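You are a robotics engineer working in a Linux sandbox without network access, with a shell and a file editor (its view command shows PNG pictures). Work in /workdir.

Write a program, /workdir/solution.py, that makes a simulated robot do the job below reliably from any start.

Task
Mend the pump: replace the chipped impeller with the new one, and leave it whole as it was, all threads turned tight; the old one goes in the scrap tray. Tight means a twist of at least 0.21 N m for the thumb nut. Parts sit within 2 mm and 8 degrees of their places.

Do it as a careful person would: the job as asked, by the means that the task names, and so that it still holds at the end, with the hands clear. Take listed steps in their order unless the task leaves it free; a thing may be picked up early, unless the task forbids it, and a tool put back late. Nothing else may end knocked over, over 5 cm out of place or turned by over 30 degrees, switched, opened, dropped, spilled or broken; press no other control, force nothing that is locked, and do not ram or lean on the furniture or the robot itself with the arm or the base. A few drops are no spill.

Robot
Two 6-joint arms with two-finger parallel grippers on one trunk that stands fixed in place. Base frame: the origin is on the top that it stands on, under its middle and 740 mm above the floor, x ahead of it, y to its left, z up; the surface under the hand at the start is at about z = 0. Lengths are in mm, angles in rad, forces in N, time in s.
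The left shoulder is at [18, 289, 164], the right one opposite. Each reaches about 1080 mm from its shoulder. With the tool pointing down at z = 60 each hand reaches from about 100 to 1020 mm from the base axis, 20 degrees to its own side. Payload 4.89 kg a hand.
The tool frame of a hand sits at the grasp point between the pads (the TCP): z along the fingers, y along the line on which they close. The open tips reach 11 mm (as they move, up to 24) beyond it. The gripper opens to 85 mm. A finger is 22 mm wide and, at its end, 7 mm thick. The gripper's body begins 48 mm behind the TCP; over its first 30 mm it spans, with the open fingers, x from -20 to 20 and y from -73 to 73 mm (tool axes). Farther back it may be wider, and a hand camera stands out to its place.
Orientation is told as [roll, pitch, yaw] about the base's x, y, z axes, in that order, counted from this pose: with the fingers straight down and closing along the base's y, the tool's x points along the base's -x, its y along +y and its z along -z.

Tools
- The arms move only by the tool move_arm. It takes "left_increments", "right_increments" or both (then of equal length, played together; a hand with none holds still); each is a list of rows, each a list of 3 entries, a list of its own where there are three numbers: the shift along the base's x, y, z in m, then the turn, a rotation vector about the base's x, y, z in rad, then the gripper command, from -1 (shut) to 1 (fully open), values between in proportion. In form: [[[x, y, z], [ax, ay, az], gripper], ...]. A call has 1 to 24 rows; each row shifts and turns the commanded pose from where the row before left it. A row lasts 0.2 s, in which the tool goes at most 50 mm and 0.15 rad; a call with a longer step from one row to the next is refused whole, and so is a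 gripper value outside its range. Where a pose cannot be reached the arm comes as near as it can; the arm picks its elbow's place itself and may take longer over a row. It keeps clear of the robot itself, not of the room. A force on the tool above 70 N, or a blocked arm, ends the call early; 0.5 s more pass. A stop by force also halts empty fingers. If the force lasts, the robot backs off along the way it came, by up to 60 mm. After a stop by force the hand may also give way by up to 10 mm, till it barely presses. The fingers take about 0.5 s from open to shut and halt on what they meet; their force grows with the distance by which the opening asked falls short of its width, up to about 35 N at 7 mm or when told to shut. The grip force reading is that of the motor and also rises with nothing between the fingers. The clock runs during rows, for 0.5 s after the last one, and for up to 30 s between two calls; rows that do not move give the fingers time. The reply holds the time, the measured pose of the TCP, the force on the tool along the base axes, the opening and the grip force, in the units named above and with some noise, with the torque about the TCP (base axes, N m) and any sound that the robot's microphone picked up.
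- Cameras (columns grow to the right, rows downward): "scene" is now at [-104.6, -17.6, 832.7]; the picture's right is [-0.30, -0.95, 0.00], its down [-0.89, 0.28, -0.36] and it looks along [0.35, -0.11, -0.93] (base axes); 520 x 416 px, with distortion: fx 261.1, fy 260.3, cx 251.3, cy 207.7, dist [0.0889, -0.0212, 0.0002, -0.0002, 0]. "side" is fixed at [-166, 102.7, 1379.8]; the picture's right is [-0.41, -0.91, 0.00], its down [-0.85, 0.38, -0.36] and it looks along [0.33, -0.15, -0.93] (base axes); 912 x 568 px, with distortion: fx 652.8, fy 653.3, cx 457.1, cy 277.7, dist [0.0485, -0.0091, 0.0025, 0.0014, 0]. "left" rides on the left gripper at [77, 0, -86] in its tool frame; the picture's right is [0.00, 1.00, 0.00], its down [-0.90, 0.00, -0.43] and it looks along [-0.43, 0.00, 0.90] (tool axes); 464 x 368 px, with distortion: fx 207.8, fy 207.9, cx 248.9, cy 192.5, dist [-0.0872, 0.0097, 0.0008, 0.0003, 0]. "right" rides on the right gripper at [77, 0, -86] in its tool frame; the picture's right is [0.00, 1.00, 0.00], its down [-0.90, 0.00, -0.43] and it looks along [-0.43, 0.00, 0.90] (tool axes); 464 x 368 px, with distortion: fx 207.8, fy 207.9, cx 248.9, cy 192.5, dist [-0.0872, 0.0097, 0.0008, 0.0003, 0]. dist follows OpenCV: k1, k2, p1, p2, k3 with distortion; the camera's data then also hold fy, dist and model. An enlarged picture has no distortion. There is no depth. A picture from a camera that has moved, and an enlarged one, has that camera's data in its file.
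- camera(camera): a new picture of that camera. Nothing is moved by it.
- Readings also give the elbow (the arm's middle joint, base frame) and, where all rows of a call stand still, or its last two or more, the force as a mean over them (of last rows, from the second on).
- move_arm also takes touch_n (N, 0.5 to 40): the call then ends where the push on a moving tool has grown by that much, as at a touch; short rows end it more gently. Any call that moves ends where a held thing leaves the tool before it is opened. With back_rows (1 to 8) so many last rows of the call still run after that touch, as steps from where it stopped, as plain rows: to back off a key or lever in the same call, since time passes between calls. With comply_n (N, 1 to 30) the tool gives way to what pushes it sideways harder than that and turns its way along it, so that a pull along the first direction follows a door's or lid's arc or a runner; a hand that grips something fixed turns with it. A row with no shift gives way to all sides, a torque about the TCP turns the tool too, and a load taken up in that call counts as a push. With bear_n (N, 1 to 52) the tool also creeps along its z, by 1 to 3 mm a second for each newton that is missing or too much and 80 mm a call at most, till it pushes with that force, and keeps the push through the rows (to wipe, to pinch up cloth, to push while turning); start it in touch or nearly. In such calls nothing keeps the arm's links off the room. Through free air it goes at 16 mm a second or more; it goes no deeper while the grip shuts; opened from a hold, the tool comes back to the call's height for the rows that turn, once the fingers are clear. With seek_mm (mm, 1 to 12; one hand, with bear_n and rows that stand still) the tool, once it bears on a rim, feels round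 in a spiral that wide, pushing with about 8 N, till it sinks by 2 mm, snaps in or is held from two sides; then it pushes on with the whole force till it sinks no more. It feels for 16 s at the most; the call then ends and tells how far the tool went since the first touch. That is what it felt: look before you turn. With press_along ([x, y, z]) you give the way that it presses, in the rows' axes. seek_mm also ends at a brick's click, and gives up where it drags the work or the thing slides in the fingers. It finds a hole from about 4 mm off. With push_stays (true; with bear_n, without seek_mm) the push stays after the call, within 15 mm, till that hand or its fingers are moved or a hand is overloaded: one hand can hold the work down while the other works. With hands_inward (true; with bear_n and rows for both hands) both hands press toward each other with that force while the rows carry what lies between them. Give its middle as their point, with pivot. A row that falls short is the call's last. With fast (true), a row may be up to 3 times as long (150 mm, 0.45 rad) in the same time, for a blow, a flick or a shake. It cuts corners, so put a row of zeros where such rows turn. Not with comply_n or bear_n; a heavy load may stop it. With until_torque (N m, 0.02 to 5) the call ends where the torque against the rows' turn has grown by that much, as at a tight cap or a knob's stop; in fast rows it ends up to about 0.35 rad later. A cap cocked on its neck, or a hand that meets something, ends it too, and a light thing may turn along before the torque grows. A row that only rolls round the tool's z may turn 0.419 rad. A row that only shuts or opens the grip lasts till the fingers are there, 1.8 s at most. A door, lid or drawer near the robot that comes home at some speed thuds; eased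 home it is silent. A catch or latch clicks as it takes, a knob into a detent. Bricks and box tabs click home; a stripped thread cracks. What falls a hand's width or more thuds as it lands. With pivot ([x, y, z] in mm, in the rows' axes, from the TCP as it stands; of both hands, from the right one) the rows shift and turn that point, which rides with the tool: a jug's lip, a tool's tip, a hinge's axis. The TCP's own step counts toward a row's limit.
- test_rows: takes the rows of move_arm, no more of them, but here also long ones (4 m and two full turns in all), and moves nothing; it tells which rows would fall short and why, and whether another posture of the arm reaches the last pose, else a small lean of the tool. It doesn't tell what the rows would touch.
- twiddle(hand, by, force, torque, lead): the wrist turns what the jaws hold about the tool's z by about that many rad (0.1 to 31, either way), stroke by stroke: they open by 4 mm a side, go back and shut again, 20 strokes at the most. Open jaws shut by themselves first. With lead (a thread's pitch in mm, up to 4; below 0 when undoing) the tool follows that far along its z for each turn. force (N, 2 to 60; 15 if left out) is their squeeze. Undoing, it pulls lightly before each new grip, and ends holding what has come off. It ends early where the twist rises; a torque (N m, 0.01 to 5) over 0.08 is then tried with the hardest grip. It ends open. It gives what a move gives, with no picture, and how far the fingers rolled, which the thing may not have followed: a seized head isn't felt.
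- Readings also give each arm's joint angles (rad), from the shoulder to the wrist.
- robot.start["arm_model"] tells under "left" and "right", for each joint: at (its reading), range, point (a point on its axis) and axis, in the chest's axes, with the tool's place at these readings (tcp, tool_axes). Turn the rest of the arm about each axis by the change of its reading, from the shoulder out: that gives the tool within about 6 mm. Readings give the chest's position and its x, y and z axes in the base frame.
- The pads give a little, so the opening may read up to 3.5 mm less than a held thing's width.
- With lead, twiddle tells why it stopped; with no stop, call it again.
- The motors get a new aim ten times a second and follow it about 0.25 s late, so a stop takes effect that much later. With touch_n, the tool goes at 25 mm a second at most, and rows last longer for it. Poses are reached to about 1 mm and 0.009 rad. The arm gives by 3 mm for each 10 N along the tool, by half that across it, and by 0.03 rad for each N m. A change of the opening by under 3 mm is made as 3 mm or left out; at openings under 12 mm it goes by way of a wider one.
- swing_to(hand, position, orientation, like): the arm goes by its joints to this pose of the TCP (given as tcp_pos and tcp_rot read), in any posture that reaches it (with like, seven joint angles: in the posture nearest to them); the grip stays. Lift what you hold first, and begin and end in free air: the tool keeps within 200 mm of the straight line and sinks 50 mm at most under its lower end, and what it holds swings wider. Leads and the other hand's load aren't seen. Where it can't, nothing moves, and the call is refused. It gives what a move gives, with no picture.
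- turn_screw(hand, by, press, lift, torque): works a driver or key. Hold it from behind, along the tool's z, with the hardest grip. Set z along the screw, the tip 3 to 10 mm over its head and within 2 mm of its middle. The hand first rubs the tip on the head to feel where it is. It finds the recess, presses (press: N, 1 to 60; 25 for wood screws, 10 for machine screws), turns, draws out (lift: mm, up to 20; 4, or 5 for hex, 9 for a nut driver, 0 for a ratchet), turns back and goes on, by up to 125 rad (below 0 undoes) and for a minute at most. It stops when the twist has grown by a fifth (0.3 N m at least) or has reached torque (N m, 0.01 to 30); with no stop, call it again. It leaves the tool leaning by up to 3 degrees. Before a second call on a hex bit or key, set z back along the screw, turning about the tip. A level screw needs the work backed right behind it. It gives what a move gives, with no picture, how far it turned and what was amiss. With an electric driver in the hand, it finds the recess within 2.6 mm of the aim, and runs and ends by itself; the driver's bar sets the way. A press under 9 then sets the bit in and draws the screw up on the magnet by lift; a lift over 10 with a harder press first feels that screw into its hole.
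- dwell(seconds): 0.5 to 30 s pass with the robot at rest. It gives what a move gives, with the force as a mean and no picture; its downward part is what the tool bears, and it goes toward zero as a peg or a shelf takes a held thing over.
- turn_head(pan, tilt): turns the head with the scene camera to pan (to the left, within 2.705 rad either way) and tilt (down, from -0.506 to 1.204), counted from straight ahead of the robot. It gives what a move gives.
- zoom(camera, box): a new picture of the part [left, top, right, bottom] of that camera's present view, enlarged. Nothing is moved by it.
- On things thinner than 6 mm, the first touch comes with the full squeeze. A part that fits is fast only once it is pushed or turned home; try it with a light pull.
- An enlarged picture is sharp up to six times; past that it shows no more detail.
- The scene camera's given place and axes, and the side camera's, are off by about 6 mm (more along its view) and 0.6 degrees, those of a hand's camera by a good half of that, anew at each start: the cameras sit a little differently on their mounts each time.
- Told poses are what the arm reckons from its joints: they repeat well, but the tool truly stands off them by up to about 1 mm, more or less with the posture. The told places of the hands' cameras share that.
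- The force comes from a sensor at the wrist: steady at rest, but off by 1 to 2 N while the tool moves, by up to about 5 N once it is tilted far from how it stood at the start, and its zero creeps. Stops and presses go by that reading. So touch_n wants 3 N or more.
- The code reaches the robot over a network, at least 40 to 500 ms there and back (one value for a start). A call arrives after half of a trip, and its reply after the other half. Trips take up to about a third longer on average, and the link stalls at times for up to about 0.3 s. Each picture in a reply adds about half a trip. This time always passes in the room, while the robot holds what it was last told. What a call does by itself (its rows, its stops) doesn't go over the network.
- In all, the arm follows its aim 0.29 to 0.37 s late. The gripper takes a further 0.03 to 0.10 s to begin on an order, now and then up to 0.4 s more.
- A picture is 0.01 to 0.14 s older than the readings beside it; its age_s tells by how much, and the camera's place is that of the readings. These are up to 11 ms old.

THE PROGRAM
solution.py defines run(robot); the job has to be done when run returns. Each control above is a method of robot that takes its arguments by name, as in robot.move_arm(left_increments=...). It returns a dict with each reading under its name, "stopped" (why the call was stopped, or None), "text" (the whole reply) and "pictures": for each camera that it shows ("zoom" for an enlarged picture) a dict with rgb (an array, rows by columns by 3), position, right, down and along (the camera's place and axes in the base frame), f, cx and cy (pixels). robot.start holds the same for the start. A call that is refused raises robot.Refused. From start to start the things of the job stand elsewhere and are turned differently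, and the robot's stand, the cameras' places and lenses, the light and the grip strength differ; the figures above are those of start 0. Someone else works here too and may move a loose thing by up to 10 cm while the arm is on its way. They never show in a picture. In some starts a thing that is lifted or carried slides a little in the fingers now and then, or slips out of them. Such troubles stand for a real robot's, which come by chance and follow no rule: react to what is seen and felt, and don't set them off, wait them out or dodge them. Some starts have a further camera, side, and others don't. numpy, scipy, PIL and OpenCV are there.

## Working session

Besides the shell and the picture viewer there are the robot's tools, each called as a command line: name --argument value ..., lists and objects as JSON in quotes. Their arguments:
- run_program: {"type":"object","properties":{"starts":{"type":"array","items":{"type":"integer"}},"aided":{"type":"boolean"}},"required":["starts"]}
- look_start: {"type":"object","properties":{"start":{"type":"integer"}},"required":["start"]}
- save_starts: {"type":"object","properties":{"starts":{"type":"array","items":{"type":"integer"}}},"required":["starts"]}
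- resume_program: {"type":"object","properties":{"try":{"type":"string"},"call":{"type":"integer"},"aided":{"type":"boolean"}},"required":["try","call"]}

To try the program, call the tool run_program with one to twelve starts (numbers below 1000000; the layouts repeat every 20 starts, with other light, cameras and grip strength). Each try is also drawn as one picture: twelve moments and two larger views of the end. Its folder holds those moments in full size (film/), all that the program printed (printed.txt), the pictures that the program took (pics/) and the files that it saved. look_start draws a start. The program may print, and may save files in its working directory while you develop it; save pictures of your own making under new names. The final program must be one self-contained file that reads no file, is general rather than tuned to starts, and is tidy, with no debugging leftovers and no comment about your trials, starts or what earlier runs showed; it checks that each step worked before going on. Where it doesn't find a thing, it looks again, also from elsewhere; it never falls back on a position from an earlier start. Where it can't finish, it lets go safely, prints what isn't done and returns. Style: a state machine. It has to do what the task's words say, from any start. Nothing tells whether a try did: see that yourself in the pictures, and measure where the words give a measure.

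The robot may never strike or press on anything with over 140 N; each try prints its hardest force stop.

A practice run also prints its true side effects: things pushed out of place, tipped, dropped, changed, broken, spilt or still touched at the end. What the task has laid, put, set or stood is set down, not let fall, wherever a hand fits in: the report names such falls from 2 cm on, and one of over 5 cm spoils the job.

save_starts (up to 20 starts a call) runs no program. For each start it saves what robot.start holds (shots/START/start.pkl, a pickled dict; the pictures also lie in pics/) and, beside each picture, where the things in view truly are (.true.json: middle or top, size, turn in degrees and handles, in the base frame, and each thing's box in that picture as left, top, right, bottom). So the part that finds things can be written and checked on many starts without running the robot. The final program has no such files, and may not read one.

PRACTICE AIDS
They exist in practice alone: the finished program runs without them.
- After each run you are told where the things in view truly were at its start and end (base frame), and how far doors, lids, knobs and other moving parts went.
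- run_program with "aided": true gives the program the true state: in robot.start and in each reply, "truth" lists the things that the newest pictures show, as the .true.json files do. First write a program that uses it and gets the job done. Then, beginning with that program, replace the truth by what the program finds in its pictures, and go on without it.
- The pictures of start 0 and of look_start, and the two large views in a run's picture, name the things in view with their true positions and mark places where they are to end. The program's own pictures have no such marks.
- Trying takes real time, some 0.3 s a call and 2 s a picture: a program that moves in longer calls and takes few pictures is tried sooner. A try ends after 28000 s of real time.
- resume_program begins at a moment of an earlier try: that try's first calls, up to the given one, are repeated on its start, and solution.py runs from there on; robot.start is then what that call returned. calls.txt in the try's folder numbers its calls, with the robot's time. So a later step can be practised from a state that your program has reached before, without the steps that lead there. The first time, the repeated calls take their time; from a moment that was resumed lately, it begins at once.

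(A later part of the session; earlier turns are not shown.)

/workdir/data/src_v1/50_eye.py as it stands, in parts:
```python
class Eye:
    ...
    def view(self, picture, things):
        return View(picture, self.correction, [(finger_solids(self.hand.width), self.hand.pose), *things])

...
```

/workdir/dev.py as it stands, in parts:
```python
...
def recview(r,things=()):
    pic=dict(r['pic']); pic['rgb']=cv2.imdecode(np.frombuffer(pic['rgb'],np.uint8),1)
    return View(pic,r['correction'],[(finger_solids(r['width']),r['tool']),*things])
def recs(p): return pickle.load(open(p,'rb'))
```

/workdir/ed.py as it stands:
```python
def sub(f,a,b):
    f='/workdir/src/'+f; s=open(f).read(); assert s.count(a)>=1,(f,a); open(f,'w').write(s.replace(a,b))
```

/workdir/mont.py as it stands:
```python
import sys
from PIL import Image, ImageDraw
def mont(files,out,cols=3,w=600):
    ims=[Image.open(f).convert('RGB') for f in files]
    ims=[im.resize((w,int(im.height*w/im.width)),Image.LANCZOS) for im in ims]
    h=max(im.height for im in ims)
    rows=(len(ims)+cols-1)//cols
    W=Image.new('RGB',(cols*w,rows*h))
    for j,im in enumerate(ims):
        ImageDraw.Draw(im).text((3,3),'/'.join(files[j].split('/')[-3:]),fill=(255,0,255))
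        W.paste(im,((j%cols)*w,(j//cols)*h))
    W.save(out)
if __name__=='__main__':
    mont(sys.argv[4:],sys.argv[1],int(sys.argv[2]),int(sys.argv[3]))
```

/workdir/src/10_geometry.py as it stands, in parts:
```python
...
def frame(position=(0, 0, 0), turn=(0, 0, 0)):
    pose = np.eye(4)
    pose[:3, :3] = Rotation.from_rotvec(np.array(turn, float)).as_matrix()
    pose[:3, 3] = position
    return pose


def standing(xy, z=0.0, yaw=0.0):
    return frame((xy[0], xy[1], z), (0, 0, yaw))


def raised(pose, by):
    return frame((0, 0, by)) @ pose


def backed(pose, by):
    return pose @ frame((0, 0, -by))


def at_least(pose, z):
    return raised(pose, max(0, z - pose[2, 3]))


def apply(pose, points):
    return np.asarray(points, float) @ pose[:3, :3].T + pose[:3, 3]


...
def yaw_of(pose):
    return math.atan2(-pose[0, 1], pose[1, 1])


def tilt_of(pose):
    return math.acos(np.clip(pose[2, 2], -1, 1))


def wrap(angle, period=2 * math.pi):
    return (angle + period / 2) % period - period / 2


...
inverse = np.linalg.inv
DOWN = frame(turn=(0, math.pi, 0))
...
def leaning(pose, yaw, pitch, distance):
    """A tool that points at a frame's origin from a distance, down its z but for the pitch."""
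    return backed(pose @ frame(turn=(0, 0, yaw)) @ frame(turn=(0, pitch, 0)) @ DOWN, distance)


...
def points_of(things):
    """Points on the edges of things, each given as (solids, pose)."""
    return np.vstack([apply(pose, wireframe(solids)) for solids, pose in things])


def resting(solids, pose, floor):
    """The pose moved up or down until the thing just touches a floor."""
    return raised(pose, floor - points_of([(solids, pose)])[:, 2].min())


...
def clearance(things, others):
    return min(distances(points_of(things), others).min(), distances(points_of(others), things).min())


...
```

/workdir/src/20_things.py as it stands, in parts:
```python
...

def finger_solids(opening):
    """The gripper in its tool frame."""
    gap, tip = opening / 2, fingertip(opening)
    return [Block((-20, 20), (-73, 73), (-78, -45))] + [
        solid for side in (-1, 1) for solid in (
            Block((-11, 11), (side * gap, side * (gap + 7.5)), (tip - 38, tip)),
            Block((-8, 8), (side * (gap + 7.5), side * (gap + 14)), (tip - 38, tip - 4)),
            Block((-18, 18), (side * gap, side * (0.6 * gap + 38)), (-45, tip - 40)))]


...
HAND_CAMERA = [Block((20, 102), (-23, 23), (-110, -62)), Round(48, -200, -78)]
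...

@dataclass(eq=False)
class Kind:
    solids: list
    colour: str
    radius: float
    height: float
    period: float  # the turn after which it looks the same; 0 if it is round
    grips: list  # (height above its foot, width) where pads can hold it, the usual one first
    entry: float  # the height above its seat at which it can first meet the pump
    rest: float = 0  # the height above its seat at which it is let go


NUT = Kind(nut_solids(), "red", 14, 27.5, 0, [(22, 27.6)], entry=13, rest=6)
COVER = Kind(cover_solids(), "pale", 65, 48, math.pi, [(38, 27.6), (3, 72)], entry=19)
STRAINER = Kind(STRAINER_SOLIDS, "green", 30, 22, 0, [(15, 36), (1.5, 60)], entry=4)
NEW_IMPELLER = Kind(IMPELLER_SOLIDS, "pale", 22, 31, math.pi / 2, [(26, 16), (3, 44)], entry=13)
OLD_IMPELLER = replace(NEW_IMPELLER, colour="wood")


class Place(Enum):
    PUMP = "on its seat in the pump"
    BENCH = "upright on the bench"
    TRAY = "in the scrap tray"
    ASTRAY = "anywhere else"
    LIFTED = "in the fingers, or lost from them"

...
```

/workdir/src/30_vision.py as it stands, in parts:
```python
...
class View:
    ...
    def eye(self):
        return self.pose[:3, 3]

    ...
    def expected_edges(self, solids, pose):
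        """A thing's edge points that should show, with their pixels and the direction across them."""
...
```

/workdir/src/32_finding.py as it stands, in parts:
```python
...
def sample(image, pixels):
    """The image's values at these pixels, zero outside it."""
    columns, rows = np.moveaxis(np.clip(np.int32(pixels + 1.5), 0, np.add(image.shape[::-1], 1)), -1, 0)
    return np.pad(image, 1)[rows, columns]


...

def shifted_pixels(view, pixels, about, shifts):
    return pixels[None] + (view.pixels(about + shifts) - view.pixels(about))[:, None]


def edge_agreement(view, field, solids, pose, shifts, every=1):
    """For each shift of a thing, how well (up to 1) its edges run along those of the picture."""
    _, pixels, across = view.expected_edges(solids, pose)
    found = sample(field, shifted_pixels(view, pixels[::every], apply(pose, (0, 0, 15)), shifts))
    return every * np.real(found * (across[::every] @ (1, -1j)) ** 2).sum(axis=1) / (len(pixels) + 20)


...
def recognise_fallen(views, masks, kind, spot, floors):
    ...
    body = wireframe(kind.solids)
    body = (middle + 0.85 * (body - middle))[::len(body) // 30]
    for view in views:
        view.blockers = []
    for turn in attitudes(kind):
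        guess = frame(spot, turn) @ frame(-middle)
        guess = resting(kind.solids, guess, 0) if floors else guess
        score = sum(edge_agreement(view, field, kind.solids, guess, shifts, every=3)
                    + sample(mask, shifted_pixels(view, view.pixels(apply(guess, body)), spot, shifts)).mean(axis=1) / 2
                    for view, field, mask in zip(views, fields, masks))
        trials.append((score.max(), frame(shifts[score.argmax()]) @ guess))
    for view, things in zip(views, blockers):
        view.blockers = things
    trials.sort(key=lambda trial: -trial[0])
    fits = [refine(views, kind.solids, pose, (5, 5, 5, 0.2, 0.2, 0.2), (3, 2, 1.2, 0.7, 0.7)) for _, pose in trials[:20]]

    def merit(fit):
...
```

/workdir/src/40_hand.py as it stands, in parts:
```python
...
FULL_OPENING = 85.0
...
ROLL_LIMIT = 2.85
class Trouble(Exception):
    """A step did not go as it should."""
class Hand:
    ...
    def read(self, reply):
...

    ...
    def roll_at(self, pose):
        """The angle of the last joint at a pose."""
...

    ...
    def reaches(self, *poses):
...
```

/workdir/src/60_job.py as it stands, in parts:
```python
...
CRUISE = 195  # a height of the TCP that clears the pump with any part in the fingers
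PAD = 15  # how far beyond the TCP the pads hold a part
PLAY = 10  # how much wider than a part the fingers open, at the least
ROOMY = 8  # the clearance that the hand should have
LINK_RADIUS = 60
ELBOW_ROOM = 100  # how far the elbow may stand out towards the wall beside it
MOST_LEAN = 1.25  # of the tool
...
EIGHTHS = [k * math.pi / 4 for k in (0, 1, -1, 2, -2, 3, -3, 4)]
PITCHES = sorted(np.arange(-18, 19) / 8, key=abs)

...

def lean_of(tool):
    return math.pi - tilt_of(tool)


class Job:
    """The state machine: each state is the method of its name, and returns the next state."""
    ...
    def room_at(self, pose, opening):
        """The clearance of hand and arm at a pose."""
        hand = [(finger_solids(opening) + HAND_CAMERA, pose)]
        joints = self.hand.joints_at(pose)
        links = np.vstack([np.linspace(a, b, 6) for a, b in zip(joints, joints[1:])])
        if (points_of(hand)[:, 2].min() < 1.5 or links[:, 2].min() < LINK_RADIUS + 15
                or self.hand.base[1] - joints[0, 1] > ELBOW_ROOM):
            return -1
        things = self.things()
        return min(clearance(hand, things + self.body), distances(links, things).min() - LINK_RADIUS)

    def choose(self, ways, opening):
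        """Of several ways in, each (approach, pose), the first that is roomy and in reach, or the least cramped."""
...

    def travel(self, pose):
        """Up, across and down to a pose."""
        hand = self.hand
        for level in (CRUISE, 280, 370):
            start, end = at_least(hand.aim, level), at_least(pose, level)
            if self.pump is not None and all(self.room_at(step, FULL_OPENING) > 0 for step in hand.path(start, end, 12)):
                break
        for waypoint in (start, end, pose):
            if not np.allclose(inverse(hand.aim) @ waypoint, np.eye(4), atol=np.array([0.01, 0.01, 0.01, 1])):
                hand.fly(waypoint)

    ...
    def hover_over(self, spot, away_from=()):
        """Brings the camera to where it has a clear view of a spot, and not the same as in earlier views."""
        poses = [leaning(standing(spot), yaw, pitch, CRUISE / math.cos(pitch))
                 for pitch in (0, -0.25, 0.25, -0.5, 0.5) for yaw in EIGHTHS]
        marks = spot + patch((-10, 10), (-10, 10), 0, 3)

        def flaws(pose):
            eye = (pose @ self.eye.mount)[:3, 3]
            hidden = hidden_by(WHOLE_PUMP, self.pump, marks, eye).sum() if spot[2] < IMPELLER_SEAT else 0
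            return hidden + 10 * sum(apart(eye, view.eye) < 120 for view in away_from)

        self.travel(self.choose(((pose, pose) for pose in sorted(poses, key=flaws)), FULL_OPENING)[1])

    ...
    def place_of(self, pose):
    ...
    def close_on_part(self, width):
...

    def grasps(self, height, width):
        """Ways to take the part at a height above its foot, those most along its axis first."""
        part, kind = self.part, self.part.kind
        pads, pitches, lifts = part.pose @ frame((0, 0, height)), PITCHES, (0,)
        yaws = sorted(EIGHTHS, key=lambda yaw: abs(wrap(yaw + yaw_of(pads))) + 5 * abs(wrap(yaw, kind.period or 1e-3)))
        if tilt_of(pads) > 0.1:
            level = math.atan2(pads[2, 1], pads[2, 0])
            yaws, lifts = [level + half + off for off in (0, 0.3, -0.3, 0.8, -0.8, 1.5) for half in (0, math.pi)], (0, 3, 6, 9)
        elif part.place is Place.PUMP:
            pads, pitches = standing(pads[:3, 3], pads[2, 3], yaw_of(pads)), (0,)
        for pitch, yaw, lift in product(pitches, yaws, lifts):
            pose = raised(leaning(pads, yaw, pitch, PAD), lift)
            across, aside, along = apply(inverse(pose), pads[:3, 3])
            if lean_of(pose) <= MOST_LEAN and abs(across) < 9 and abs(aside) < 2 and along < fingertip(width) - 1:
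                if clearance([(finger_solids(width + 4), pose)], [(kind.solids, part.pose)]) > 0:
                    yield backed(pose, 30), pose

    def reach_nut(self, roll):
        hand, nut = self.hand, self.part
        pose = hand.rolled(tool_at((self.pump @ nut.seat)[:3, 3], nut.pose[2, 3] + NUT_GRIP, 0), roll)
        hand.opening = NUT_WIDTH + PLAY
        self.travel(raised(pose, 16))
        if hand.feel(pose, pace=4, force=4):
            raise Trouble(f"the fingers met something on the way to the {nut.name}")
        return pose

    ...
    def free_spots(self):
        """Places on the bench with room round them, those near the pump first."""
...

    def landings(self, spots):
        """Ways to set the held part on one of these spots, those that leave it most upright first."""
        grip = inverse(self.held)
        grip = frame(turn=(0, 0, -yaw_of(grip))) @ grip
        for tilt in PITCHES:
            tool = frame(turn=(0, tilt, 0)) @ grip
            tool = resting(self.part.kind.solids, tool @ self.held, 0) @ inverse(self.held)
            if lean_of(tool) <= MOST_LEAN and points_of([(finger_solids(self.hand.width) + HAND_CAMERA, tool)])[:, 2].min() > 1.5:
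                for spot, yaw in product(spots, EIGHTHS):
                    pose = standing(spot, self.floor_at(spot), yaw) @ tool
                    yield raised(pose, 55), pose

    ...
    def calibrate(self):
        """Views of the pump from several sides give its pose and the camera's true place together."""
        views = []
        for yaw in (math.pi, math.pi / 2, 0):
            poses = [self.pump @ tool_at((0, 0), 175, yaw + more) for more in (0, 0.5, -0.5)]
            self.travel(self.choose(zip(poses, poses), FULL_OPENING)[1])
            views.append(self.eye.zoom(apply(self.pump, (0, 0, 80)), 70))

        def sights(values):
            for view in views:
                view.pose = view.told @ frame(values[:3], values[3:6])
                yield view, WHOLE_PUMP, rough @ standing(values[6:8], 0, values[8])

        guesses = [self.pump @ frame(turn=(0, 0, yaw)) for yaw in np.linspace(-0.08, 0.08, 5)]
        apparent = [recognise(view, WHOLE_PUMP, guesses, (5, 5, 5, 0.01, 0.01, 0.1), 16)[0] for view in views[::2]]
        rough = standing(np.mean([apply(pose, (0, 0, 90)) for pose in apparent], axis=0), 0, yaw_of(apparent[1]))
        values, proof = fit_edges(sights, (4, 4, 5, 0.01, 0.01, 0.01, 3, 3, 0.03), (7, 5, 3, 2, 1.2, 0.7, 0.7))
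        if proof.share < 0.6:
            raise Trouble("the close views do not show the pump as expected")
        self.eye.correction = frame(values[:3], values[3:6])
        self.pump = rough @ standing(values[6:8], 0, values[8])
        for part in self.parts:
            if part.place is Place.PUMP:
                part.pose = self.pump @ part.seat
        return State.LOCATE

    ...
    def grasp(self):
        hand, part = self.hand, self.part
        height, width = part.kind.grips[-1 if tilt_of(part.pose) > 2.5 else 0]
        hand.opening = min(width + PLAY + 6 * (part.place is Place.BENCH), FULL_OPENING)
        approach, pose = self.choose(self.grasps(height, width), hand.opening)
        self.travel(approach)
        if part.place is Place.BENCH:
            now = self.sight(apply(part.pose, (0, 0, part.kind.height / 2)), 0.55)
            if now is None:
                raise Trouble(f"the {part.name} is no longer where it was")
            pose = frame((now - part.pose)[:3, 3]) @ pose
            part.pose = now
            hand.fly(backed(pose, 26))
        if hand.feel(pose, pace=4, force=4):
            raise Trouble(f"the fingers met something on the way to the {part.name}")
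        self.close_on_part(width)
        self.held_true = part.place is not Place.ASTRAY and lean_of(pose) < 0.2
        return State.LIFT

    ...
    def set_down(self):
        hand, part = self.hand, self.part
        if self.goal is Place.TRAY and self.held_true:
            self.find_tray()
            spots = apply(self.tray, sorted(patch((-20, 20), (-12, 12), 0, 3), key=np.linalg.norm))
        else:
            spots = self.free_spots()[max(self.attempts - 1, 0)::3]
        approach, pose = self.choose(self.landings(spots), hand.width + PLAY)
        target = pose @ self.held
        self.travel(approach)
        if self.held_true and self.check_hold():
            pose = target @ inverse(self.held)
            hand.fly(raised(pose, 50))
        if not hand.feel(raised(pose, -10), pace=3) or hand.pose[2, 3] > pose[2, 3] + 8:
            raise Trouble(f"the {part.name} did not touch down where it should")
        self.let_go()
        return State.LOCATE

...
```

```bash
        targets = [seat @ frame(turn=(0, 0, yaw)) for yaw in EIGHTHS if abs(wrap(yaw, kind.period or 1e-3)) < 0.01]
        targets = [target for target in targets if abs(hand.roll_at(target @ inverse(self.held))) < ROLL_LIMIT - 0.1]
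        target = targets[0]
        if kind in (NUT, NEW_IMPELLER):
            target = min(targets, key=lambda target: abs(yaw_of(target @ inverse(self.held))))
        self.travel(raised(target, kind.entry + 22) @ inverse(self.held))
        self.held_true = self.check_hold() and lean_of(self.held) < 0.2
        if not self.held_true:
            return State.SET_DOWN
        pose = target @ inverse(self.held)
        hand.fly(raised(pose, kind.entry + 10))
        hand.feel(raised(pose, kind.rest - 4), pace=2)
        if hand.holding and hand.pose[2, 3] > pose[2, 3] + kind.rest + 2:
            hand.press(30 if kind is NEW_IMPELLER else 8, 6, seek_mm=3)
        if hand.pose[2, 3] > pose[2, 3] + (8 if kind is NEW_IMPELLER else kind.rest + 2.5):
            self.held_true = self.attempts % 3 != 2
            raise Trouble(f"the {part.name} does not go onto its seat")
        self.let_go()
        return State.LOCATE

    def tighten(self):
        """Runs the nut down by strokes of the wrist, then turns it to its torque."""
        hand, nut = self.hand, self.part
        pose = self.reach_nut(-ROLL_LIMIT)
        for _ in range(12):
            self.close_on_part(NUT_WIDTH)
            pose = at_least(raised(pose, -STROKE_RISE), NUT_SEAT + NUT_GRIP - 2)
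            if not self.stroke(pose, ROLL_LIMIT, until_torque=0.15):
                break
            self.wind_back(pose, -ROLL_LIMIT)
        else:
            nut.put = False
            raise Trouble(f"the {nut.name} does not take its thread")
        hand.grip(NUT_WIDTH + PLAY)
        hand.fly(hand.rolled(tool_at(pose[:3, 3], NUT_SEAT + NUT_GRIP, 0), 0))
        hand.read(self.robot.twiddle(hand=hand.side, by=1.5, force=30, torque=TIGHT, lead=LEAD))
        hand.aim = hand.pose
        if "torque asked" not in hand.stopped:
            raise Trouble(f"the {nut.name} did not reach its torque")
        self.rise()
        return State.GAUGE

    def gauge(self):
        """Touches the part's top to prove that it is fully down; the impeller is pressed home first."""
        hand, part, kind = self.hand, self.part, self.part.kind
        opening = 28 if kind is STRAINER else 0
        pose = self.pump @ part.seat @ tool_at((0, 0), kind.height + fingertip(opening), 0)
        hand.grip(opening)
        self.travel(raised(pose, kind.entry + 6))
        if kind is NEW_IMPELLER and hand.feel(raised(pose, -4)):
            hand.press(50, 12)
            hand.move(raised(pose, kind.entry + 3), pace=5)
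        touched = hand.feel(raised(pose, -4))
        proud = hand.pose[2, 3] - pose[2, 3]
        self.rise()
        if not touched or proud > 1.6:
            part.put = False
            raise Trouble(f"the {part.name} is {proud:.1f} mm off its seat")
        return State.ADVANCE

    def advance(self):
        self.steps.pop(0)
        self.attempts = 0
        return State.LOCATE if self.steps else State.LEAVE

    def recover(self):
        """After a trouble: tries again with the part if it is still held, or else gets clear and looks for it."""
        hand, part = self.hand, self.part
        if self.parts[0].pose is None:
            return State.SURVEY
        if part.place is Place.LIFTED and hand.holding:
            return State.LIFT
        if part.place is Place.LIFTED and hand.opening == 0:
            part.pose = hand.pose @ self.held
        if hand.holding:
            hand.grip(hand.width + PLAY)
        if hand.aim[2, 3] < CRUISE - 30:
            hand.move(backed(hand.aim, 30), pace=8)
        self.rise()
        return State.LOCATE

    def leave(self):
        """Puts down what is still held, and takes the hand clear."""
        hand = self.hand
        if hand.holding and self.part.place is Place.LIFTED:
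            self.travel(tool_at(self.free_spots()[0], CRUISE, 0))
            hand.feel(raised(hand.aim, -CRUISE), pace=4)
        if hand.holding:
            hand.grip(hand.width + PLAY)
        self.travel(VIEWPOINTS[0])
        return State.END


def run(robot):
    Job(robot).run()
E
sed -i 's/^from enum import Enum, auto/from enum import Enum, auto\nfrom itertools import product/' src/10_geometry.py
cat > src/90_dev.py <<'E'


# ======================= development only =======================
import pickle, time, random
np.set_printoptions(precision=1, suppress=True, linewidth=200)
LOG = open('log.txt', 'w'); REC = []; PICS = {}; INJECT = 0; SHAKE = 0
def log(*a): print(*a, file=LOG, flush=True)
def ps(P): return '[%.1f %.1f %.1f y%.1f t%.1f]' % (*P[:3, 3], math.degrees(yaw_of(P)), math.degrees(tilt_of(P)))
def short(): return JOB.part.name.replace('right ', '').replace('left ', '')
class Spy:
    def __init__(s, robot): s._r = robot; s.n = 0; s.start = robot.start; s.Refused = robot.Refused; s.t = 0; s.dropped = set()
    def inject(s, kw):
        rows = kw.get('right_increments')
        if not (INJECT and rows and JOB.hand.holding and JOB.part.place is Place.LIFTED and 'bear_n' not in kw and len(JOB.steps) not in s.dropped): return
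        if random.random() > INJECT * (len(rows) + 5) * .2: return
        k = random.randrange(len(rows))
        if 'touch_n' in kw: k = min(k, 1)
        s.dropped.add(len(JOB.steps)); g = 2 * (JOB.hand.width + 12) / 85 - 1
        z = [[0, 0, 0], [0, 0, 0]]
        new = rows[:k] + [[*r[:2], g] for r in (rows[k:k + 3] if 'fast' in kw else [])]
        if SHAKE and JOB.hand.aim[2, 3] > 190 and abs(rows[0][0][2]) < .002:
            a = random.choice((-1, 1)) * JOB.hand.aim[:3, 1] * random.uniform(.1, .25)
            new = rows[:k] + [[z[0], list(map(float, a)), q] for q in (-1, -1, g, g)] + [[*z, g]] * 3 + [[z[0], list(map(float, -a)), g]] * 4
        s._r.move_arm(right_increments=(new + [[*z, g]] * 2)[-24:], fast=True)
        s._r.move_arm(right_increments=[[[0, 0, .025], z[1], g]])
        r = dict(s._r.move_arm(right_increments=[[*z, -1]])); r['stopped'] = 'INJECTED slip'; log('INJECT', k, len(rows)); kw.pop('touch_n', None)
        JOB.hand.read(r); JOB.hand.aim = JOB.hand.pose
        raise Trouble('INJECTED slip of ' + JOB.part.name)
    def __getattr__(s, name):
        def call(**kw):
            s.n += 1
            if name == 'move_arm': s.inject(kw)
            r = getattr(s._r, name)(**kw)
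            opts = {k: v for k, v in kw.items() if 'increments' not in k and k not in ('fast', 'press_along', 'camera', 'hand')}
            if 'right_tcp_pos' in r and name not in ('test_rows',):
                s.t = r['t']
                rest = [l for l in r['text'].split('\n') if not l.startswith(('left', 'right', 'chest', 'head', 't:')) and 'changed by as much' not in l]
                log('   ', s.n, name[:4], 't%.0f' % r['t'], len(kw.get('right_increments', ())), opts or '', r['right_tcp_pos'], r['right_tcp_rot'], 'F', r['right_wrist_force'], 'Tz', r['right_wrist_torque'][2], 'w', r['right_gripper_width'], r['right_grip_force'], 'TOUCH' * ('changed by as much' in r['text']), ' | '.join(rest)[:300])
            elif name == 'test_rows':
                if 'fall short' in r['text']: log('   ', s.n, 'test', r['text'][:160].replace('\n', ' '))
            else:
                pic = dict(list(r['pictures'].values())[0]); s.truth = [t for t in r.get('truth') or [] if 'centre' in t]
                log('   ', s.n, name, *['%s y%.0f t%.0f;' % (t['centre'], t['yaw'], t['tilt']) for t in s.truth if short() in t['name']])
                pic['rgb'] = cv2.imencode('.png', np.asarray(pic['rgb'], np.uint8))[1].tobytes()
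                PICS[s.n] = dict(pic=pic, kind=name, correction=JOB.eye.correction, tool=JOB.hand.pose, width=JOB.hand.width, part=JOB.part.name, pump=JOB.pump, truth=s.truth, wood=JOB.wood, tray=JOB.tray, leaflet=JOB.leaflet, poses=[p.pose for p in JOB.parts], held=JOB.held, base=JOB.hand.base)
            return r
        return call
def truth_text(pose):
    T = [t for t in SPY.truth if short() in t['name']]
    if not T: return ''
    t = min(T, key=lambda t: np.linalg.norm(t['centre'] - pose[:3, 3]))
    return 'TRUE err %s y%.0f t%s' % (apply(pose, (0, 0, JOB.part.kind.height / 2)) - t['centre'], t['yaw'], t['tilt'])
_recognise, _fallen, _small, _choose = recognise, recognise_fallen, find_small, Job.choose
def recognise(view, solids, guesses, spread, search):
    t0 = time.process_time(); pose, proof = _recognise(view, solids, guesses, spread, search); held = spread is HELD_SPREAD
    world = JOB.hand.pose @ inverse(DOWN) @ pose if held else pose
    log('  HOLD' if held else '  SEE', SPY.n, short(), ps(pose), 'share %.2f' % proof.share, *(['from', ps(guesses[0])] * held), '%.0fs' % (time.process_time() - t0), truth_text(world) * (solids is not WHOLE_PUMP))
    REC.append(dict(f='held' if held else 'whole' if solids is WHOLE_PUMP else 'see', n=SPY.n, pose=pose, share=proof.share, guesses=guesses, spread=spread, search=search))
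    return pose, proof
def recognise_fallen(views, masks, kind, spot, floors):
    t0 = time.process_time(); pose, proof = _fallen(views, masks, kind, spot, floors)
    log('  FALLEN', SPY.n, short(), ps(pose), 'share %.2f' % proof.share, 'spot', spot, '%.0fs' % (time.process_time() - t0), truth_text(pose))
    REC.append(dict(f='fallen', n=SPY.n, ns=sorted(PICS)[-len(views):], pose=pose, share=proof.share, spot=spot, floors=floors))
    return pose, proof
def find_small(evidence, *a):
    REC.append(dict(f='small', n=SPY.n, ns=[n for n in sorted(PICS) if PICS[n]['kind'] == 'camera'][-len(evidence):]))
    for spot in _small(evidence, *a): log('  SPOT', spot); yield spot
def choose(self, *a):
    t0 = time.process_time(); r = _choose(self, *a)
    if time.process_time() - t0 > 2 or lean_of(r[1]) > .1: log('  WAY', ps(r[1] @ DOWN), '%.0fs' % (time.process_time() - t0))
    return r
Job.choose = choose
def traced(name):
    f = getattr(Job, name)
    def g(self):
        if name not in ('advance', 'recover', 'lift'): log(name.upper(), *((self.part.name, self.goal.name, self.part.place.name) if self.steps else ()), 'att', self.attempts, 't%.0f' % SPY.t)
        try: r = f(self)
        except (Trouble, SPY.Refused) as e:
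            log('!!! TROUBLE', e); print('@%d' % SPY.n, end=' '); self.attempts += 8 * ('cannot find' in str(e) or 'no way' in str(e) or 'passed its limit' in str(e))
            raise Trouble(str(e).replace('; the commanded pose is now the measured one', ''))
        if name == 'calibrate': log('  CAL', ps(self.pump), self.eye.correction[:3, 3], 1000 * turn_of(self.eye.correction))
        return r
    setattr(Job, name, g)
for st in State:
    if st is not State.END: traced(st.name.lower())
def run(robot):
    global JOB, SPY
    SPY = Spy(robot); JOB = Job(SPY)
    try: JOB.run()
    finally: pickle.dump((REC, PICS), open('rec.pkl', 'wb'))
E
echo "INJECT = 0.15; SHAKE = 1" > inj.py; ./build.sh inj.py
```

```text
1474 solution.py
```

```bash
cd /workdir && cat >> dev.py <<'E'
class Stub:
    class Refused(Exception): pass
    def __init__(s,n=0): s.start=pickle.load(open(f'/workdir/shots/{n%20}/start.pkl','rb'))
    def test_rows(s,**k): return {'text':''}
def ps(P): return '[%.1f %.1f %.1f y%.1f t%.1f]' % (*P[:3, 3], math.degrees(yaw_of(P)), math.degrees(tilt_of(P)))
def jobat(p,n=0):
    J=Job(Stub(n)); J.pump,J.tray,J.leaflet,J.wood,J.held=p['pump'],p['tray'],p['leaflet'],p['wood'],p.get('held'); J.eye.correction=p['correction']
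    for q,P in zip(J.parts,p.get('poses',[])): q.pose=P
    J.steps=[(q,Place.BENCH) for q in J.parts if q.name==p['part']]; J.hand.pose=J.hand.aim=p['tool']; J.hand.width=p['width']
    return J
E
cat > /tmp/t.py <<'E'
exec(open('/workdir/dev.py').read())
import time
W=recs('data/wide017_3.pkl'); J=jobat(W[-1],3)
for i,tilts in ((0,(0,67,180)),(2,(0,118)),(3,(0,122,180)),(5,(0,118,180))):
  for tilt in tilts:
   for xy,h in (((300,200),0),((150,-60),2),((380,0),4)):
    p=J.parts[i]; J.steps=[(p,Place.BENCH)]
    p.pose=resting(p.kind.solids,standing(xy,0,h)@frame(turn=(0,math.radians(tilt),0))@frame(turn=(0,0,.78*(i==5))),0); p.place=J.place_of(p.pose)
    height,width=p.kind.grips[-1 if tilt>143 else 0]; t0=time.time()
    try:
        a,g=J.choose(J.grasps(height,width),width+10); t1=time.time()
        J.held=inverse(g)@p.pose; J.hand.width=width
        a,l=J.choose(J.landings(J.free_spots()[::3]),width+10)
        print(p.name,tilt,'grasp',ps(g@DOWN),'rel %.0f'%math.degrees(lean_of(J.held)),'land',ps(l@DOWN),'part tilt %.0f'%math.degrees(tilt_of(l@J.held)),'%.1f %.1f'%(t1-t0,time.time()-t1))
    except Trouble as e: print(p.name,tilt,e,time.time()-t0)
    p.pose=None
E
python /tmp/t.py; cat > /tmp/t2.py <<'E'
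exec(open('/workdir/dev.py').read())
ims=[]
for f in ['data/r015/rec0.pkl','data/r015/rec1.pkl','data/rec017_2.pkl']:
    for r in recs(f)[:2]:
        v=recview(r) 
        print(r['n'],ps(r['pose']),r['share'],ps(r['guesses'][2]))
for s in (20,21,22):
    D=recs(f'data/probe/{s}.pkl'); print(D['T'] if not isinstance(D['T'],dict) else D['T'].get('pump cover'), ps(D['cal0']['pose']@DOWN),ps(D['cal1']['pose']@DOWN))
E
python /tmp/t2.py; python mont.py /tmp/a.png 3 464 $(ls runs/017_start2/pics/*zoom.png | head -3)
```

```text
right thumb nut 0 grasp [300.0 200.0 37.0 y-0.0 t0.0] rel 0 land [140.0 40.0 37.0 y-135.0 t0.0] part tilt 0 0.0 0.1
right thumb nut 0 grasp [150.0 -60.0 37.0 y24.6 t0.0] rel 0 land [140.0 40.0 37.0 y-135.0 t0.0] part tilt 0 0.0 0.1
right thumb nut 0 grasp [380.0 -0.0 37.0 y4.2 t0.0] rel 0 land [140.0 40.0 37.0 y-135.0 t0.0] part tilt 0 0.0 0.1
right thumb nut 67 grasp [328.0 200.0 27.7 y-0.0 t31.2] rel 36 land [151.2 120.0 34.2 y-0.0 t35.8] part tilt 0 0.6 0.1
right thumb nut 67 grasp [144.8 -39.1 32.3 y121.5 t15.9] rel 64 land [155.8 120.8 35.9 y0.0 t43.0] part tilt 21 1.4 0.1
right thumb nut 67 grasp [362.2 -23.9 32.3 y42.3 t40.1] rel 29 land [138.4 52.5 37.5 y90.0 t28.6] part tilt 0 2.0 0.1
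right thumb nut 180 there is no way in for the hand, for the right thumb nut 0.848564624786377
right thumb nut 180 there is no way in for the hand, for the right thumb nut 0.853492259979248
right thumb nut 180 there is no way in for the hand, for the right thumb nut 0.8170318603515625
cover 0 grasp [300.0 200.0 53.0 y-0.0 t0.0] rel 0 land [260.0 240.0 53.0 y-0.0 t0.0] part tilt 0 0.0 0.0
cover 0 grasp [150.0 -60.0 53.0 y-65.4 t0.0] rel 0 land [260.0 240.0 53.0 y-0.0 t0.0] part tilt 0 0.0 0.0
cover 0 grasp [380.0 -0.0 53.0 y4.2 t0.0] rel 0 land [260.0 240.0 53.0 y0.0 t0.0] part tilt 0 0.0 0.0
cover 118 grasp [341.2 195.6 32.2 y-8.3 t36.1] rel 86 land [262.7 240.8 58.7 y0.0 t57.3] part tilt 29 0.7 0.0
cover 118 there is no way in for the hand, for the cover 1.1889867782592773
cover 118 grasp [354.3 -36.1 32.8 y-122.6 t49.3] rel 72 land [256.7 238.4 57.4 y0.0 t50.1] part tilt 21 0.3 0.0
strainer 0 grasp [300.0 200.0 30.0 y-0.0 t0.0] rel 0 land [140.0 120.0 30.0 y-0.0 t0.0] part tilt 0 0.0 0.0
strainer 0 grasp [150.0 -60.0 30.0 y24.6 t0.0] rel 0 land [140.0 120.0 30.0 y0.0 t0.0] part tilt 0 0.0 0.0
strainer 0 grasp [380.0 -0.0 30.0 y4.2 t0.0] rel 0 land [140.0 120.0 30.0 y0.0 t0.0] part tilt 0 0.0 0.0
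strainer 122 grasp [321.2 195.6 31.6 y-9.3 t39.6] rel 86 land [140.0 120.0 43.1 y-45.0 t43.0] part tilt 43 0.3 0.1
strainer 122 there is no way in for the hand, for the strainer 0.5273895263671875
strainer 122 grasp [369.5 -18.9 31.6 y-121.5 t39.6] rel 86 land [140.0 120.0 43.1 y-45.0 t43.0] part tilt 43 0.5 0.1
strainer 180 grasp [287.0 204.0 26.7 y162.8 t65.4] rel 115 land [133.8 126.2 40.9 y-45.0 t43.0] part tilt 72 0.1 0.1
strainer 180 grasp [155.7 -72.4 26.7 y-65.4 t65.4] rel 115 land [133.8 126.2 40.9 y-45.0 t43.0] part tilt 72 0.1 0.1
strainer 180 grasp [381.1 -12.7 28.4 y-85.0 t58.2] rel 122 land [133.8 126.2 41.7 y-45.0 t43.0] part tilt 79 0.4 0.1
new impeller 0 grasp [300.0 200.0 41.0 y44.7 t0.0] rel 0 land [140.0 40.0 41.0 y-135.0 t0.0] part tilt 0 0.0 0.1
new impeller 0 grasp [150.0 -60.0 41.0 y159.3 t0.0] rel 0 land [140.0 40.0 41.0 y-135.0 t0.0] part tilt 0 0.1 0.1
new impeller 0 grasp [380.0 -0.0 41.0 y3.9 t0.0] rel 0 land [140.0 40.0 41.0 y-135.0 t0.0] part tilt 0 0.0 0.1
new impeller 118 there is no way in for the hand, for the new impeller 0.651482343673706
new impeller 118 there is no way in for the hand, for the new impeller 0.6476693153381348
new impeller 118 there is no way in for the hand, for the new impeller 0.6262133121490479
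new impeller 180 grasp [287.0 204.0 33.0 y162.8 t65.4] rel 115 land [400.0 -7.4 32.7 y90.0 t43.0] part tilt 72 0.2 0.2
new impeller 180 grasp [155.7 -72.4 33.0 y-65.4 t65.4] rel 115 land [400.0 -7.4 32.8 y90.0 t43.0] part tilt 72 0.1 0.2
new impeller 180 grasp [381.2 -13.6 33.0 y-85.0 t65.4] rel 115 land [400.0 -7.4 32.8 y90.0 t43.0] part tilt 72 0.3 0.2
19 [268.6 24.2 -1.2 y9.6 t0.6] 0.4715762273901809 [256.9 26.1 0.0 y4.7 t0.0]
19 [259.2 27.6 -2.8 y5.6 t0.1] 0.9080188679245284 [256.9 26.1 0.0 y4.7 t0.0]
20 [242.3 52.3 -0.7 y5.8 t1.1] 0.3261964735516373 [239.6 43.0 0.0 y4.0 t0.0]
20 [237.9 42.8 -2.5 y4.0 t0.3] 0.8721893491124261 [239.6 43.0 0.0 y4.0 t0.0]
20 [294.5 -12.4 1.2 y-2.9 t1.2] 0.46387832699619774 [298.5 0.8 0.0 y-4.7 t0.0]
20 [300.2 0.2 0.5 y-3.3 t0.3] 0.8912529550827423 [298.5 0.8 0.0 y-4.7 t0.0]
{'name': 'pump cover', 'centre': [261.0, 27.0, 108.0], 'size': [128.0, 70.0, 48.0], 'yaw': -85.0, 'tilt': 0, 'foot_top_z': [84.0, 132.0]} [260.8 27.0 179.7 y5.0 t0.3] [260.8 27.0 179.4 y-175.1 t0.1]
{'name': 'pump cover', 'centre': [239.0, 47.0, 108.0], 'size': [128.0, 70.0, 48.0], 'yaw': -86.0, 'tilt': 0, 'foot_top_z': [84.0, 132.0]} [238.6 47.0 179.9 y4.1 t0.3] [238.6 47.1 180.3 y-175.9 t0.2]
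{'name': 'pump cover', 'centre': [298.0, -6.0, 108.0], 'size': [128.0, 70.0, 48.0], 'yaw': -94.0, 'tilt': 0, 'foot_top_z': [84.0, 132.0]} [297.9 -6.6 180.1 y-3.9 t0.2] [298.0 -5.9 180.1 y176.1 t0.3]
```

View /tmp/a.png

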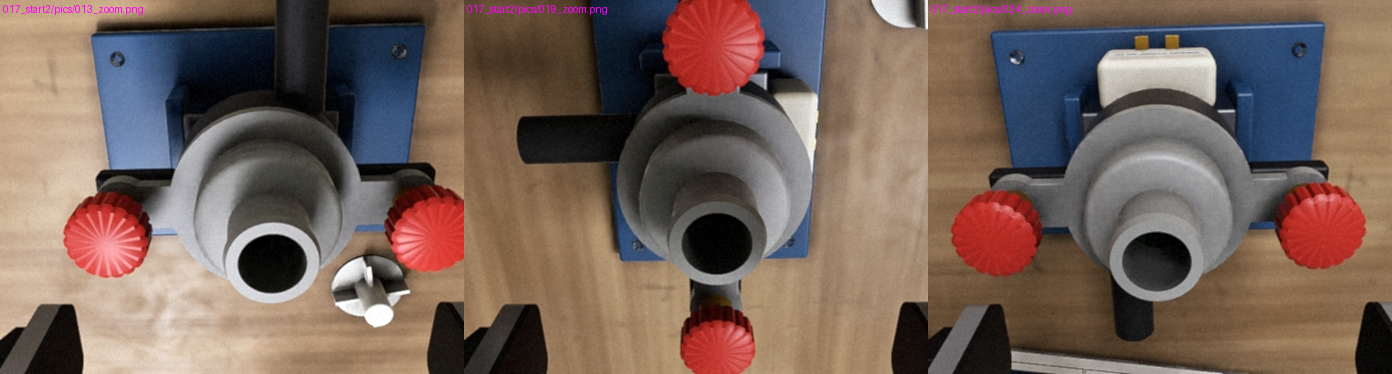

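```bash
cd /workdir && python - <<'E'
from ed import sub
f='32_finding.py'
sub(f,'''def shifted_pixels(view, pixels, about, shifts):
    return pixels[None] + (view.pixels(about + shifts) - view.pixels(about))[:, None]
''','''def shifted_pixels(view, points, shifts):
    """The pixels of some points after each of many small shifts."""
    pixels = view.pixels(points)
    return pixels + np.tensordot(shifts, view.pixels(points + np.eye(3)[:, None]) - pixels, axes=1)
''')
sub(f,'''    _, pixels, across = view.expected_edges(solids, pose)
    found = sample(field, shifted_pixels(view, pixels[::every], apply(pose, (0, 0, 15)), shifts))
    return every * np.real(found * (across[::every] @ (1, -1j)) ** 2).sum(axis=1) / (len(pixels) + 20)
''','''    points, _, across = view.expected_edges(solids, pose)
    found = sample(field, shifted_pixels(view, apply(pose, points[::every]), shifts))
    return every * np.real(found @ (across[::every] @ (1, -1j)) ** 2) / (len(points) + 20)
''')
sub(f,"shifted_pixels(view, view.pixels(apply(guess, body)), spot, shifts)","shifted_pixels(view, apply(guess, body), shifts)")
f='60_job.py'
s=open('src/'+f).read()
a=s.index('    def choose'); b=s.index('    def travel')
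s=s[:a]+'''    def choose(self, ways):
        """The first of these ways that is roomy and in reach, or else the least cramped."""
        hand, cramped = self.hand, []
        for way in ways:
            if lean_of(way.pose) > MOST_LEAN or max(abs(hand.roll_at(pose)) for pose in way.stops) > ROLL_LIMIT:
                continue
            room = ROOMY
            for pose in (way.pose, (way.pose + way.approach) / 2, *np.linspace(*way.stops[:2], 4)):
                room = min(room, self.room_at(pose, way.opening)) if room > 1 else room
            if room == ROOMY and hand.reaches(*way.stops):
                return way
            if 1 < room < ROOMY:
                cramped.append((round(room), way))
        for _, way in sorted(cramped, key=lambda option: -option[0]):
            if hand.reaches(*way.stops):
                return way
        raise Trouble(f"there is no way in for the hand, for the {self.part.name}")

'''+s[b:]
a=s.index('    def grasps'); b=s.index('    def reach_nut')
s=s[:a]+'''    def grasps(self):
        """Ways to take the part, those most along its axis first."""
        part, kind, pose = self.part, self.part.kind, self.part.pose
        pitches, grips, holds = PITCHES, kind.grips[:1], PAD_SPOTS[:1]
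        yaws = sorted(EIGHTHS, key=lambda yaw: abs(wrap(yaw + yaw_of(pose))) + 5 * abs(wrap(yaw, kind.period or 1e-3)))
        if part.place is Place.PUMP:
            pose, pitches = standing(pose[:3, 3], pose[2, 3], yaw_of(pose)), (0,)
        elif tilt_of(pose) > 0.1:
            level = math.atan2(pose[2, 1], pose[2, 0])
            yaws = [level + half + off for off in (0, 0.3, -0.3, 0.8, -0.8, 1.5) for half in (0, math.pi)]
            pitches, holds = sorted(PITCHES, key=lambda pitch: abs(pitch - 0.2)), PAD_SPOTS
            grips = kind.grips if tilt_of(pose) > 1 else grips
        for pitch, (height, width), yaw, (across, along) in product(pitches, grips, yaws, holds):
            tool = leaning(pose @ frame((0, 0, height)), yaw, pitch, along) @ frame((across, 0, 0))
            if above_bench(tool, width) and clearance([(finger_solids(width + 4), tool)], [(kind.solids, pose)]) > 0:
                yield Way(tool, backed(tool, 30), width, PLAY + 6 * (part.place is Place.BENCH))

'''+s[b:]
open('src/'+f,'w').write(s)
sub(f,'''def lean_of(tool):
    return math.pi - tilt_of(tool)
''','''@dataclass
class Way:
    """A pose for the hand, the pose from which it comes in, and how wide its fingers are then."""
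    pose: np.ndarray
    approach: np.ndarray
    width: float = FULL_OPENING
    play: float = PLAY

    @property
    def opening(self):
        return min(self.width + self.play, FULL_OPENING)

    @property
    def stops(self):
        return at_least(self.approach, CRUISE), self.approach, self.pose


def lean_of(tool):
    return math.pi - tilt_of(tool)


def above_bench(tool, opening):
    corners = np.vstack([solid.corners for solid in finger_solids(opening) + HAND_CAMERA])
    return lean_of(tool) <= MOST_LEAN and apply(tool, corners)[:, 2].min() > 1.5
''')
sub(f,"lean_of(way.pose) > MOST_LEAN or max","max")
sub(f,'''        if (points_of(hand)[:, 2].min() < 1.5 or links[:, 2].min() < LINK_RADIUS + 15
                or self.hand.base[1] - joints[0, 1] > ELBOW_ROOM):
''','''        if links[:, 2].min() < LINK_RADIUS + 15 or self.hand.base[1] - joints[0, 1] > ELBOW_ROOM:
''')
sub(f,"self.travel(self.choose(((pose, pose) for pose in sorted(poses, key=flaws)), FULL_OPENING)[1])","self.travel(self.choose(Way(pose, pose) for pose in sorted(poses, key=flaws)).pose)")
sub(f,"self.travel(self.choose(zip(poses, poses), FULL_OPENING)[1])","self.travel(self.choose(Way(pose, pose) for pose in poses).pose)")
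sub(f,"if lean_of(tool) <= MOST_LEAN and points_of([(finger_solids(self.hand.width) + HAND_CAMERA, tool)])[:, 2].min() > 1.5:","if above_bench(tool, self.hand.width):")
sub(f,"yield raised(pose, 55), pose","yield Way(pose, raised(pose, 55), self.hand.width)")
sub(f,'''        height, width = part.kind.grips[-1 if tilt_of(part.pose) > 2.5 else 0]
        hand.opening = min(width + PLAY + 6 * (part.place is Place.BENCH), FULL_OPENING)
        approach, pose = self.choose(self.grasps(height, width), hand.opening)
        self.travel(approach)
''','''        way = self.choose(self.grasps())
        pose, hand.opening = way.pose, way.opening
        self.travel(way.approach)
''')
sub(f,"        self.close_on_part(width)\n","        self.close_on_part(way.width)\n")
sub(f,'''        approach, pose = self.choose(self.landings(spots), hand.width + PLAY)
        target = pose @ self.held
        self.travel(approach)
''','''        way = self.choose(self.landings(spots))
        pose, target = way.pose, way.pose @ self.held
        self.travel(way.approach)
''')
sub(f,"np.arange(-18, 19)","np.arange(-24, 25)")
sub(f,"PLAY = 10 ","PAD_SPOTS = [(0, PAD), (4, 18), (-4, 18), (7, 20), (-7, 20), (8.5, 21), (-8.5, 21)]  # out to the pads' corners\nPLAY = 10 ")
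sub('20_things.py',"def finger_solids(","@cache\ndef finger_solids(")
sub('10_geometry.py',"from itertools","from functools import cache\nfrom itertools")
E
python - <<'E'
s=open('/tmp/t.py').read()
s=s.replace("a,g=J.choose(J.grasps(height,width),width+10)","w=J.choose(J.grasps()); g=w.pose; width=w.width").replace("a,l=J.choose(J.landings(J.free_spots()[::3]),width+10)","l=J.choose(J.landings(J.free_spots()[::3])).pose").replace("'grasp',","'grasp',width,").replace("(0,67","(67").replace("(0,118)","(118,)").replace("(0,122","(122").replace("(0,118,","(118,")
open('/tmp/t.py','w').write(s)
E
python /tmp/t.py; ./build.sh inj.py
```

```text
right thumb nut 67 grasp 27.6 [324.6 200.0 35.6 y180.0 t31.2] rel 36 land [140.0 57.4 34.1 y90.0 t35.8] part tilt 0 0.3 0.0
right thumb nut 67 grasp 27.6 [148.4 -41.9 34.9 y-58.5 t18.0] rel 57 land [140.0 60.6 26.9 y90.0 t57.3] part tilt 0 0.7 0.0
right thumb nut 67 grasp 27.6 [365.6 -23.8 34.2 y42.3 t40.1] rel 29 land [140.0 55.7 36.2 y90.0 t28.6] part tilt 0 1.9 0.0
right thumb nut 180 there is no way in for the hand, for the right thumb nut 0.18247175216674805
right thumb nut 180 there is no way in for the hand, for the right thumb nut 0.1797962188720703
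right thumb nut 180 there is no way in for the hand, for the right thumb nut 0.1786479949951172
cover 118 grasp 27.6 [337.5 200.0 35.1 y-180.0 t24.9] rel 93 land [260.0 244.4 50.4 y90.0 t71.6] part tilt 21 0.5 0.0
cover 118 grasp 27.6 [139.3 -20.7 37.7 y-73.7 t15.4] rel 122 land [260.0 228.1 66.7 y90.0 t71.6] part tilt 50 1.1 0.1
cover 118 grasp 27.6 [359.7 -31.5 34.4 y57.4 t29.8] rel 93 land [260.0 244.4 50.4 y90.0 t71.6] part tilt 21 0.4 0.0
strainer 122 grasp 60 [310.1 200.0 39.3 y-180.0 t36.1] rel 86 land [148.4 128.4 24.3 y45.0 t57.3] part tilt 29 0.5 0.0
strainer 122 grasp 60 [150.6 -50.7 39.7 y-74.7 t33.1] rel 93 land [140.0 132.8 22.7 y90.0 t64.5] part tilt 29 0.9 0.1
strainer 122 grasp 60 [390.5 -8.0 43.6 y77.8 t47.5] rel 100 land [140.0 140.2 21.7 y90.0 t64.5] part tilt 36 1.0 0.1
strainer 180 grasp 60 [289.6 200.0 31.3 y0.0 t43.9] rel 136 land [149.1 129.1 33.4 y45.0 t71.6] part tilt 64 0.3 0.0
strainer 180 grasp 60 [154.3 -69.5 31.3 y114.6 t43.9] rel 136 land [149.1 129.1 33.4 y45.0 t71.6] part tilt 64 0.3 0.0
strainer 180 grasp 60 [381.3 -15.2 35.2 y-85.0 t65.4] rel 115 land [127.7 132.3 39.8 y-45.0 t43.0] part tilt 72 1.0 0.1
new impeller 118 grasp 44 [310.5 194.6 35.4 y171.7 t42.6] rel 79 land [140.0 53.4 25.7 y90.0 t43.0] part tilt 36 0.3 0.0
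new impeller 118 grasp 44 [150.1 -47.2 34.8 y-73.7 t24.0] rel 100 land [140.0 94.4 22.6 y90.0 t71.6] part tilt 29 1.0 0.1
new impeller 118 grasp 44 [384.8 9.6 36.1 y40.9 t22.6] rel 136 land [140.0 58.2 24.1 y90.0 t64.5] part tilt 72 1.6 0.0
new impeller 180 grasp 44 [288.8 200.0 44.8 y-0.0 t51.1] rel 129 land [140.0 58.4 23.5 y90.0 t64.5] part tilt 64 0.3 0.0
new impeller 180 grasp 44 [154.6 -70.2 44.8 y114.6 t51.1] rel 129 land [140.0 58.4 23.5 y90.0 t64.5] part tilt 64 0.3 0.0
new impeller 180 grasp 44 [380.7 -8.4 47.8 y95.0 t43.9] rel 136 land [140.0 59.8 23.2 y90.0 t64.5] part tilt 72 0.7 0.0
1498 solution.py
```

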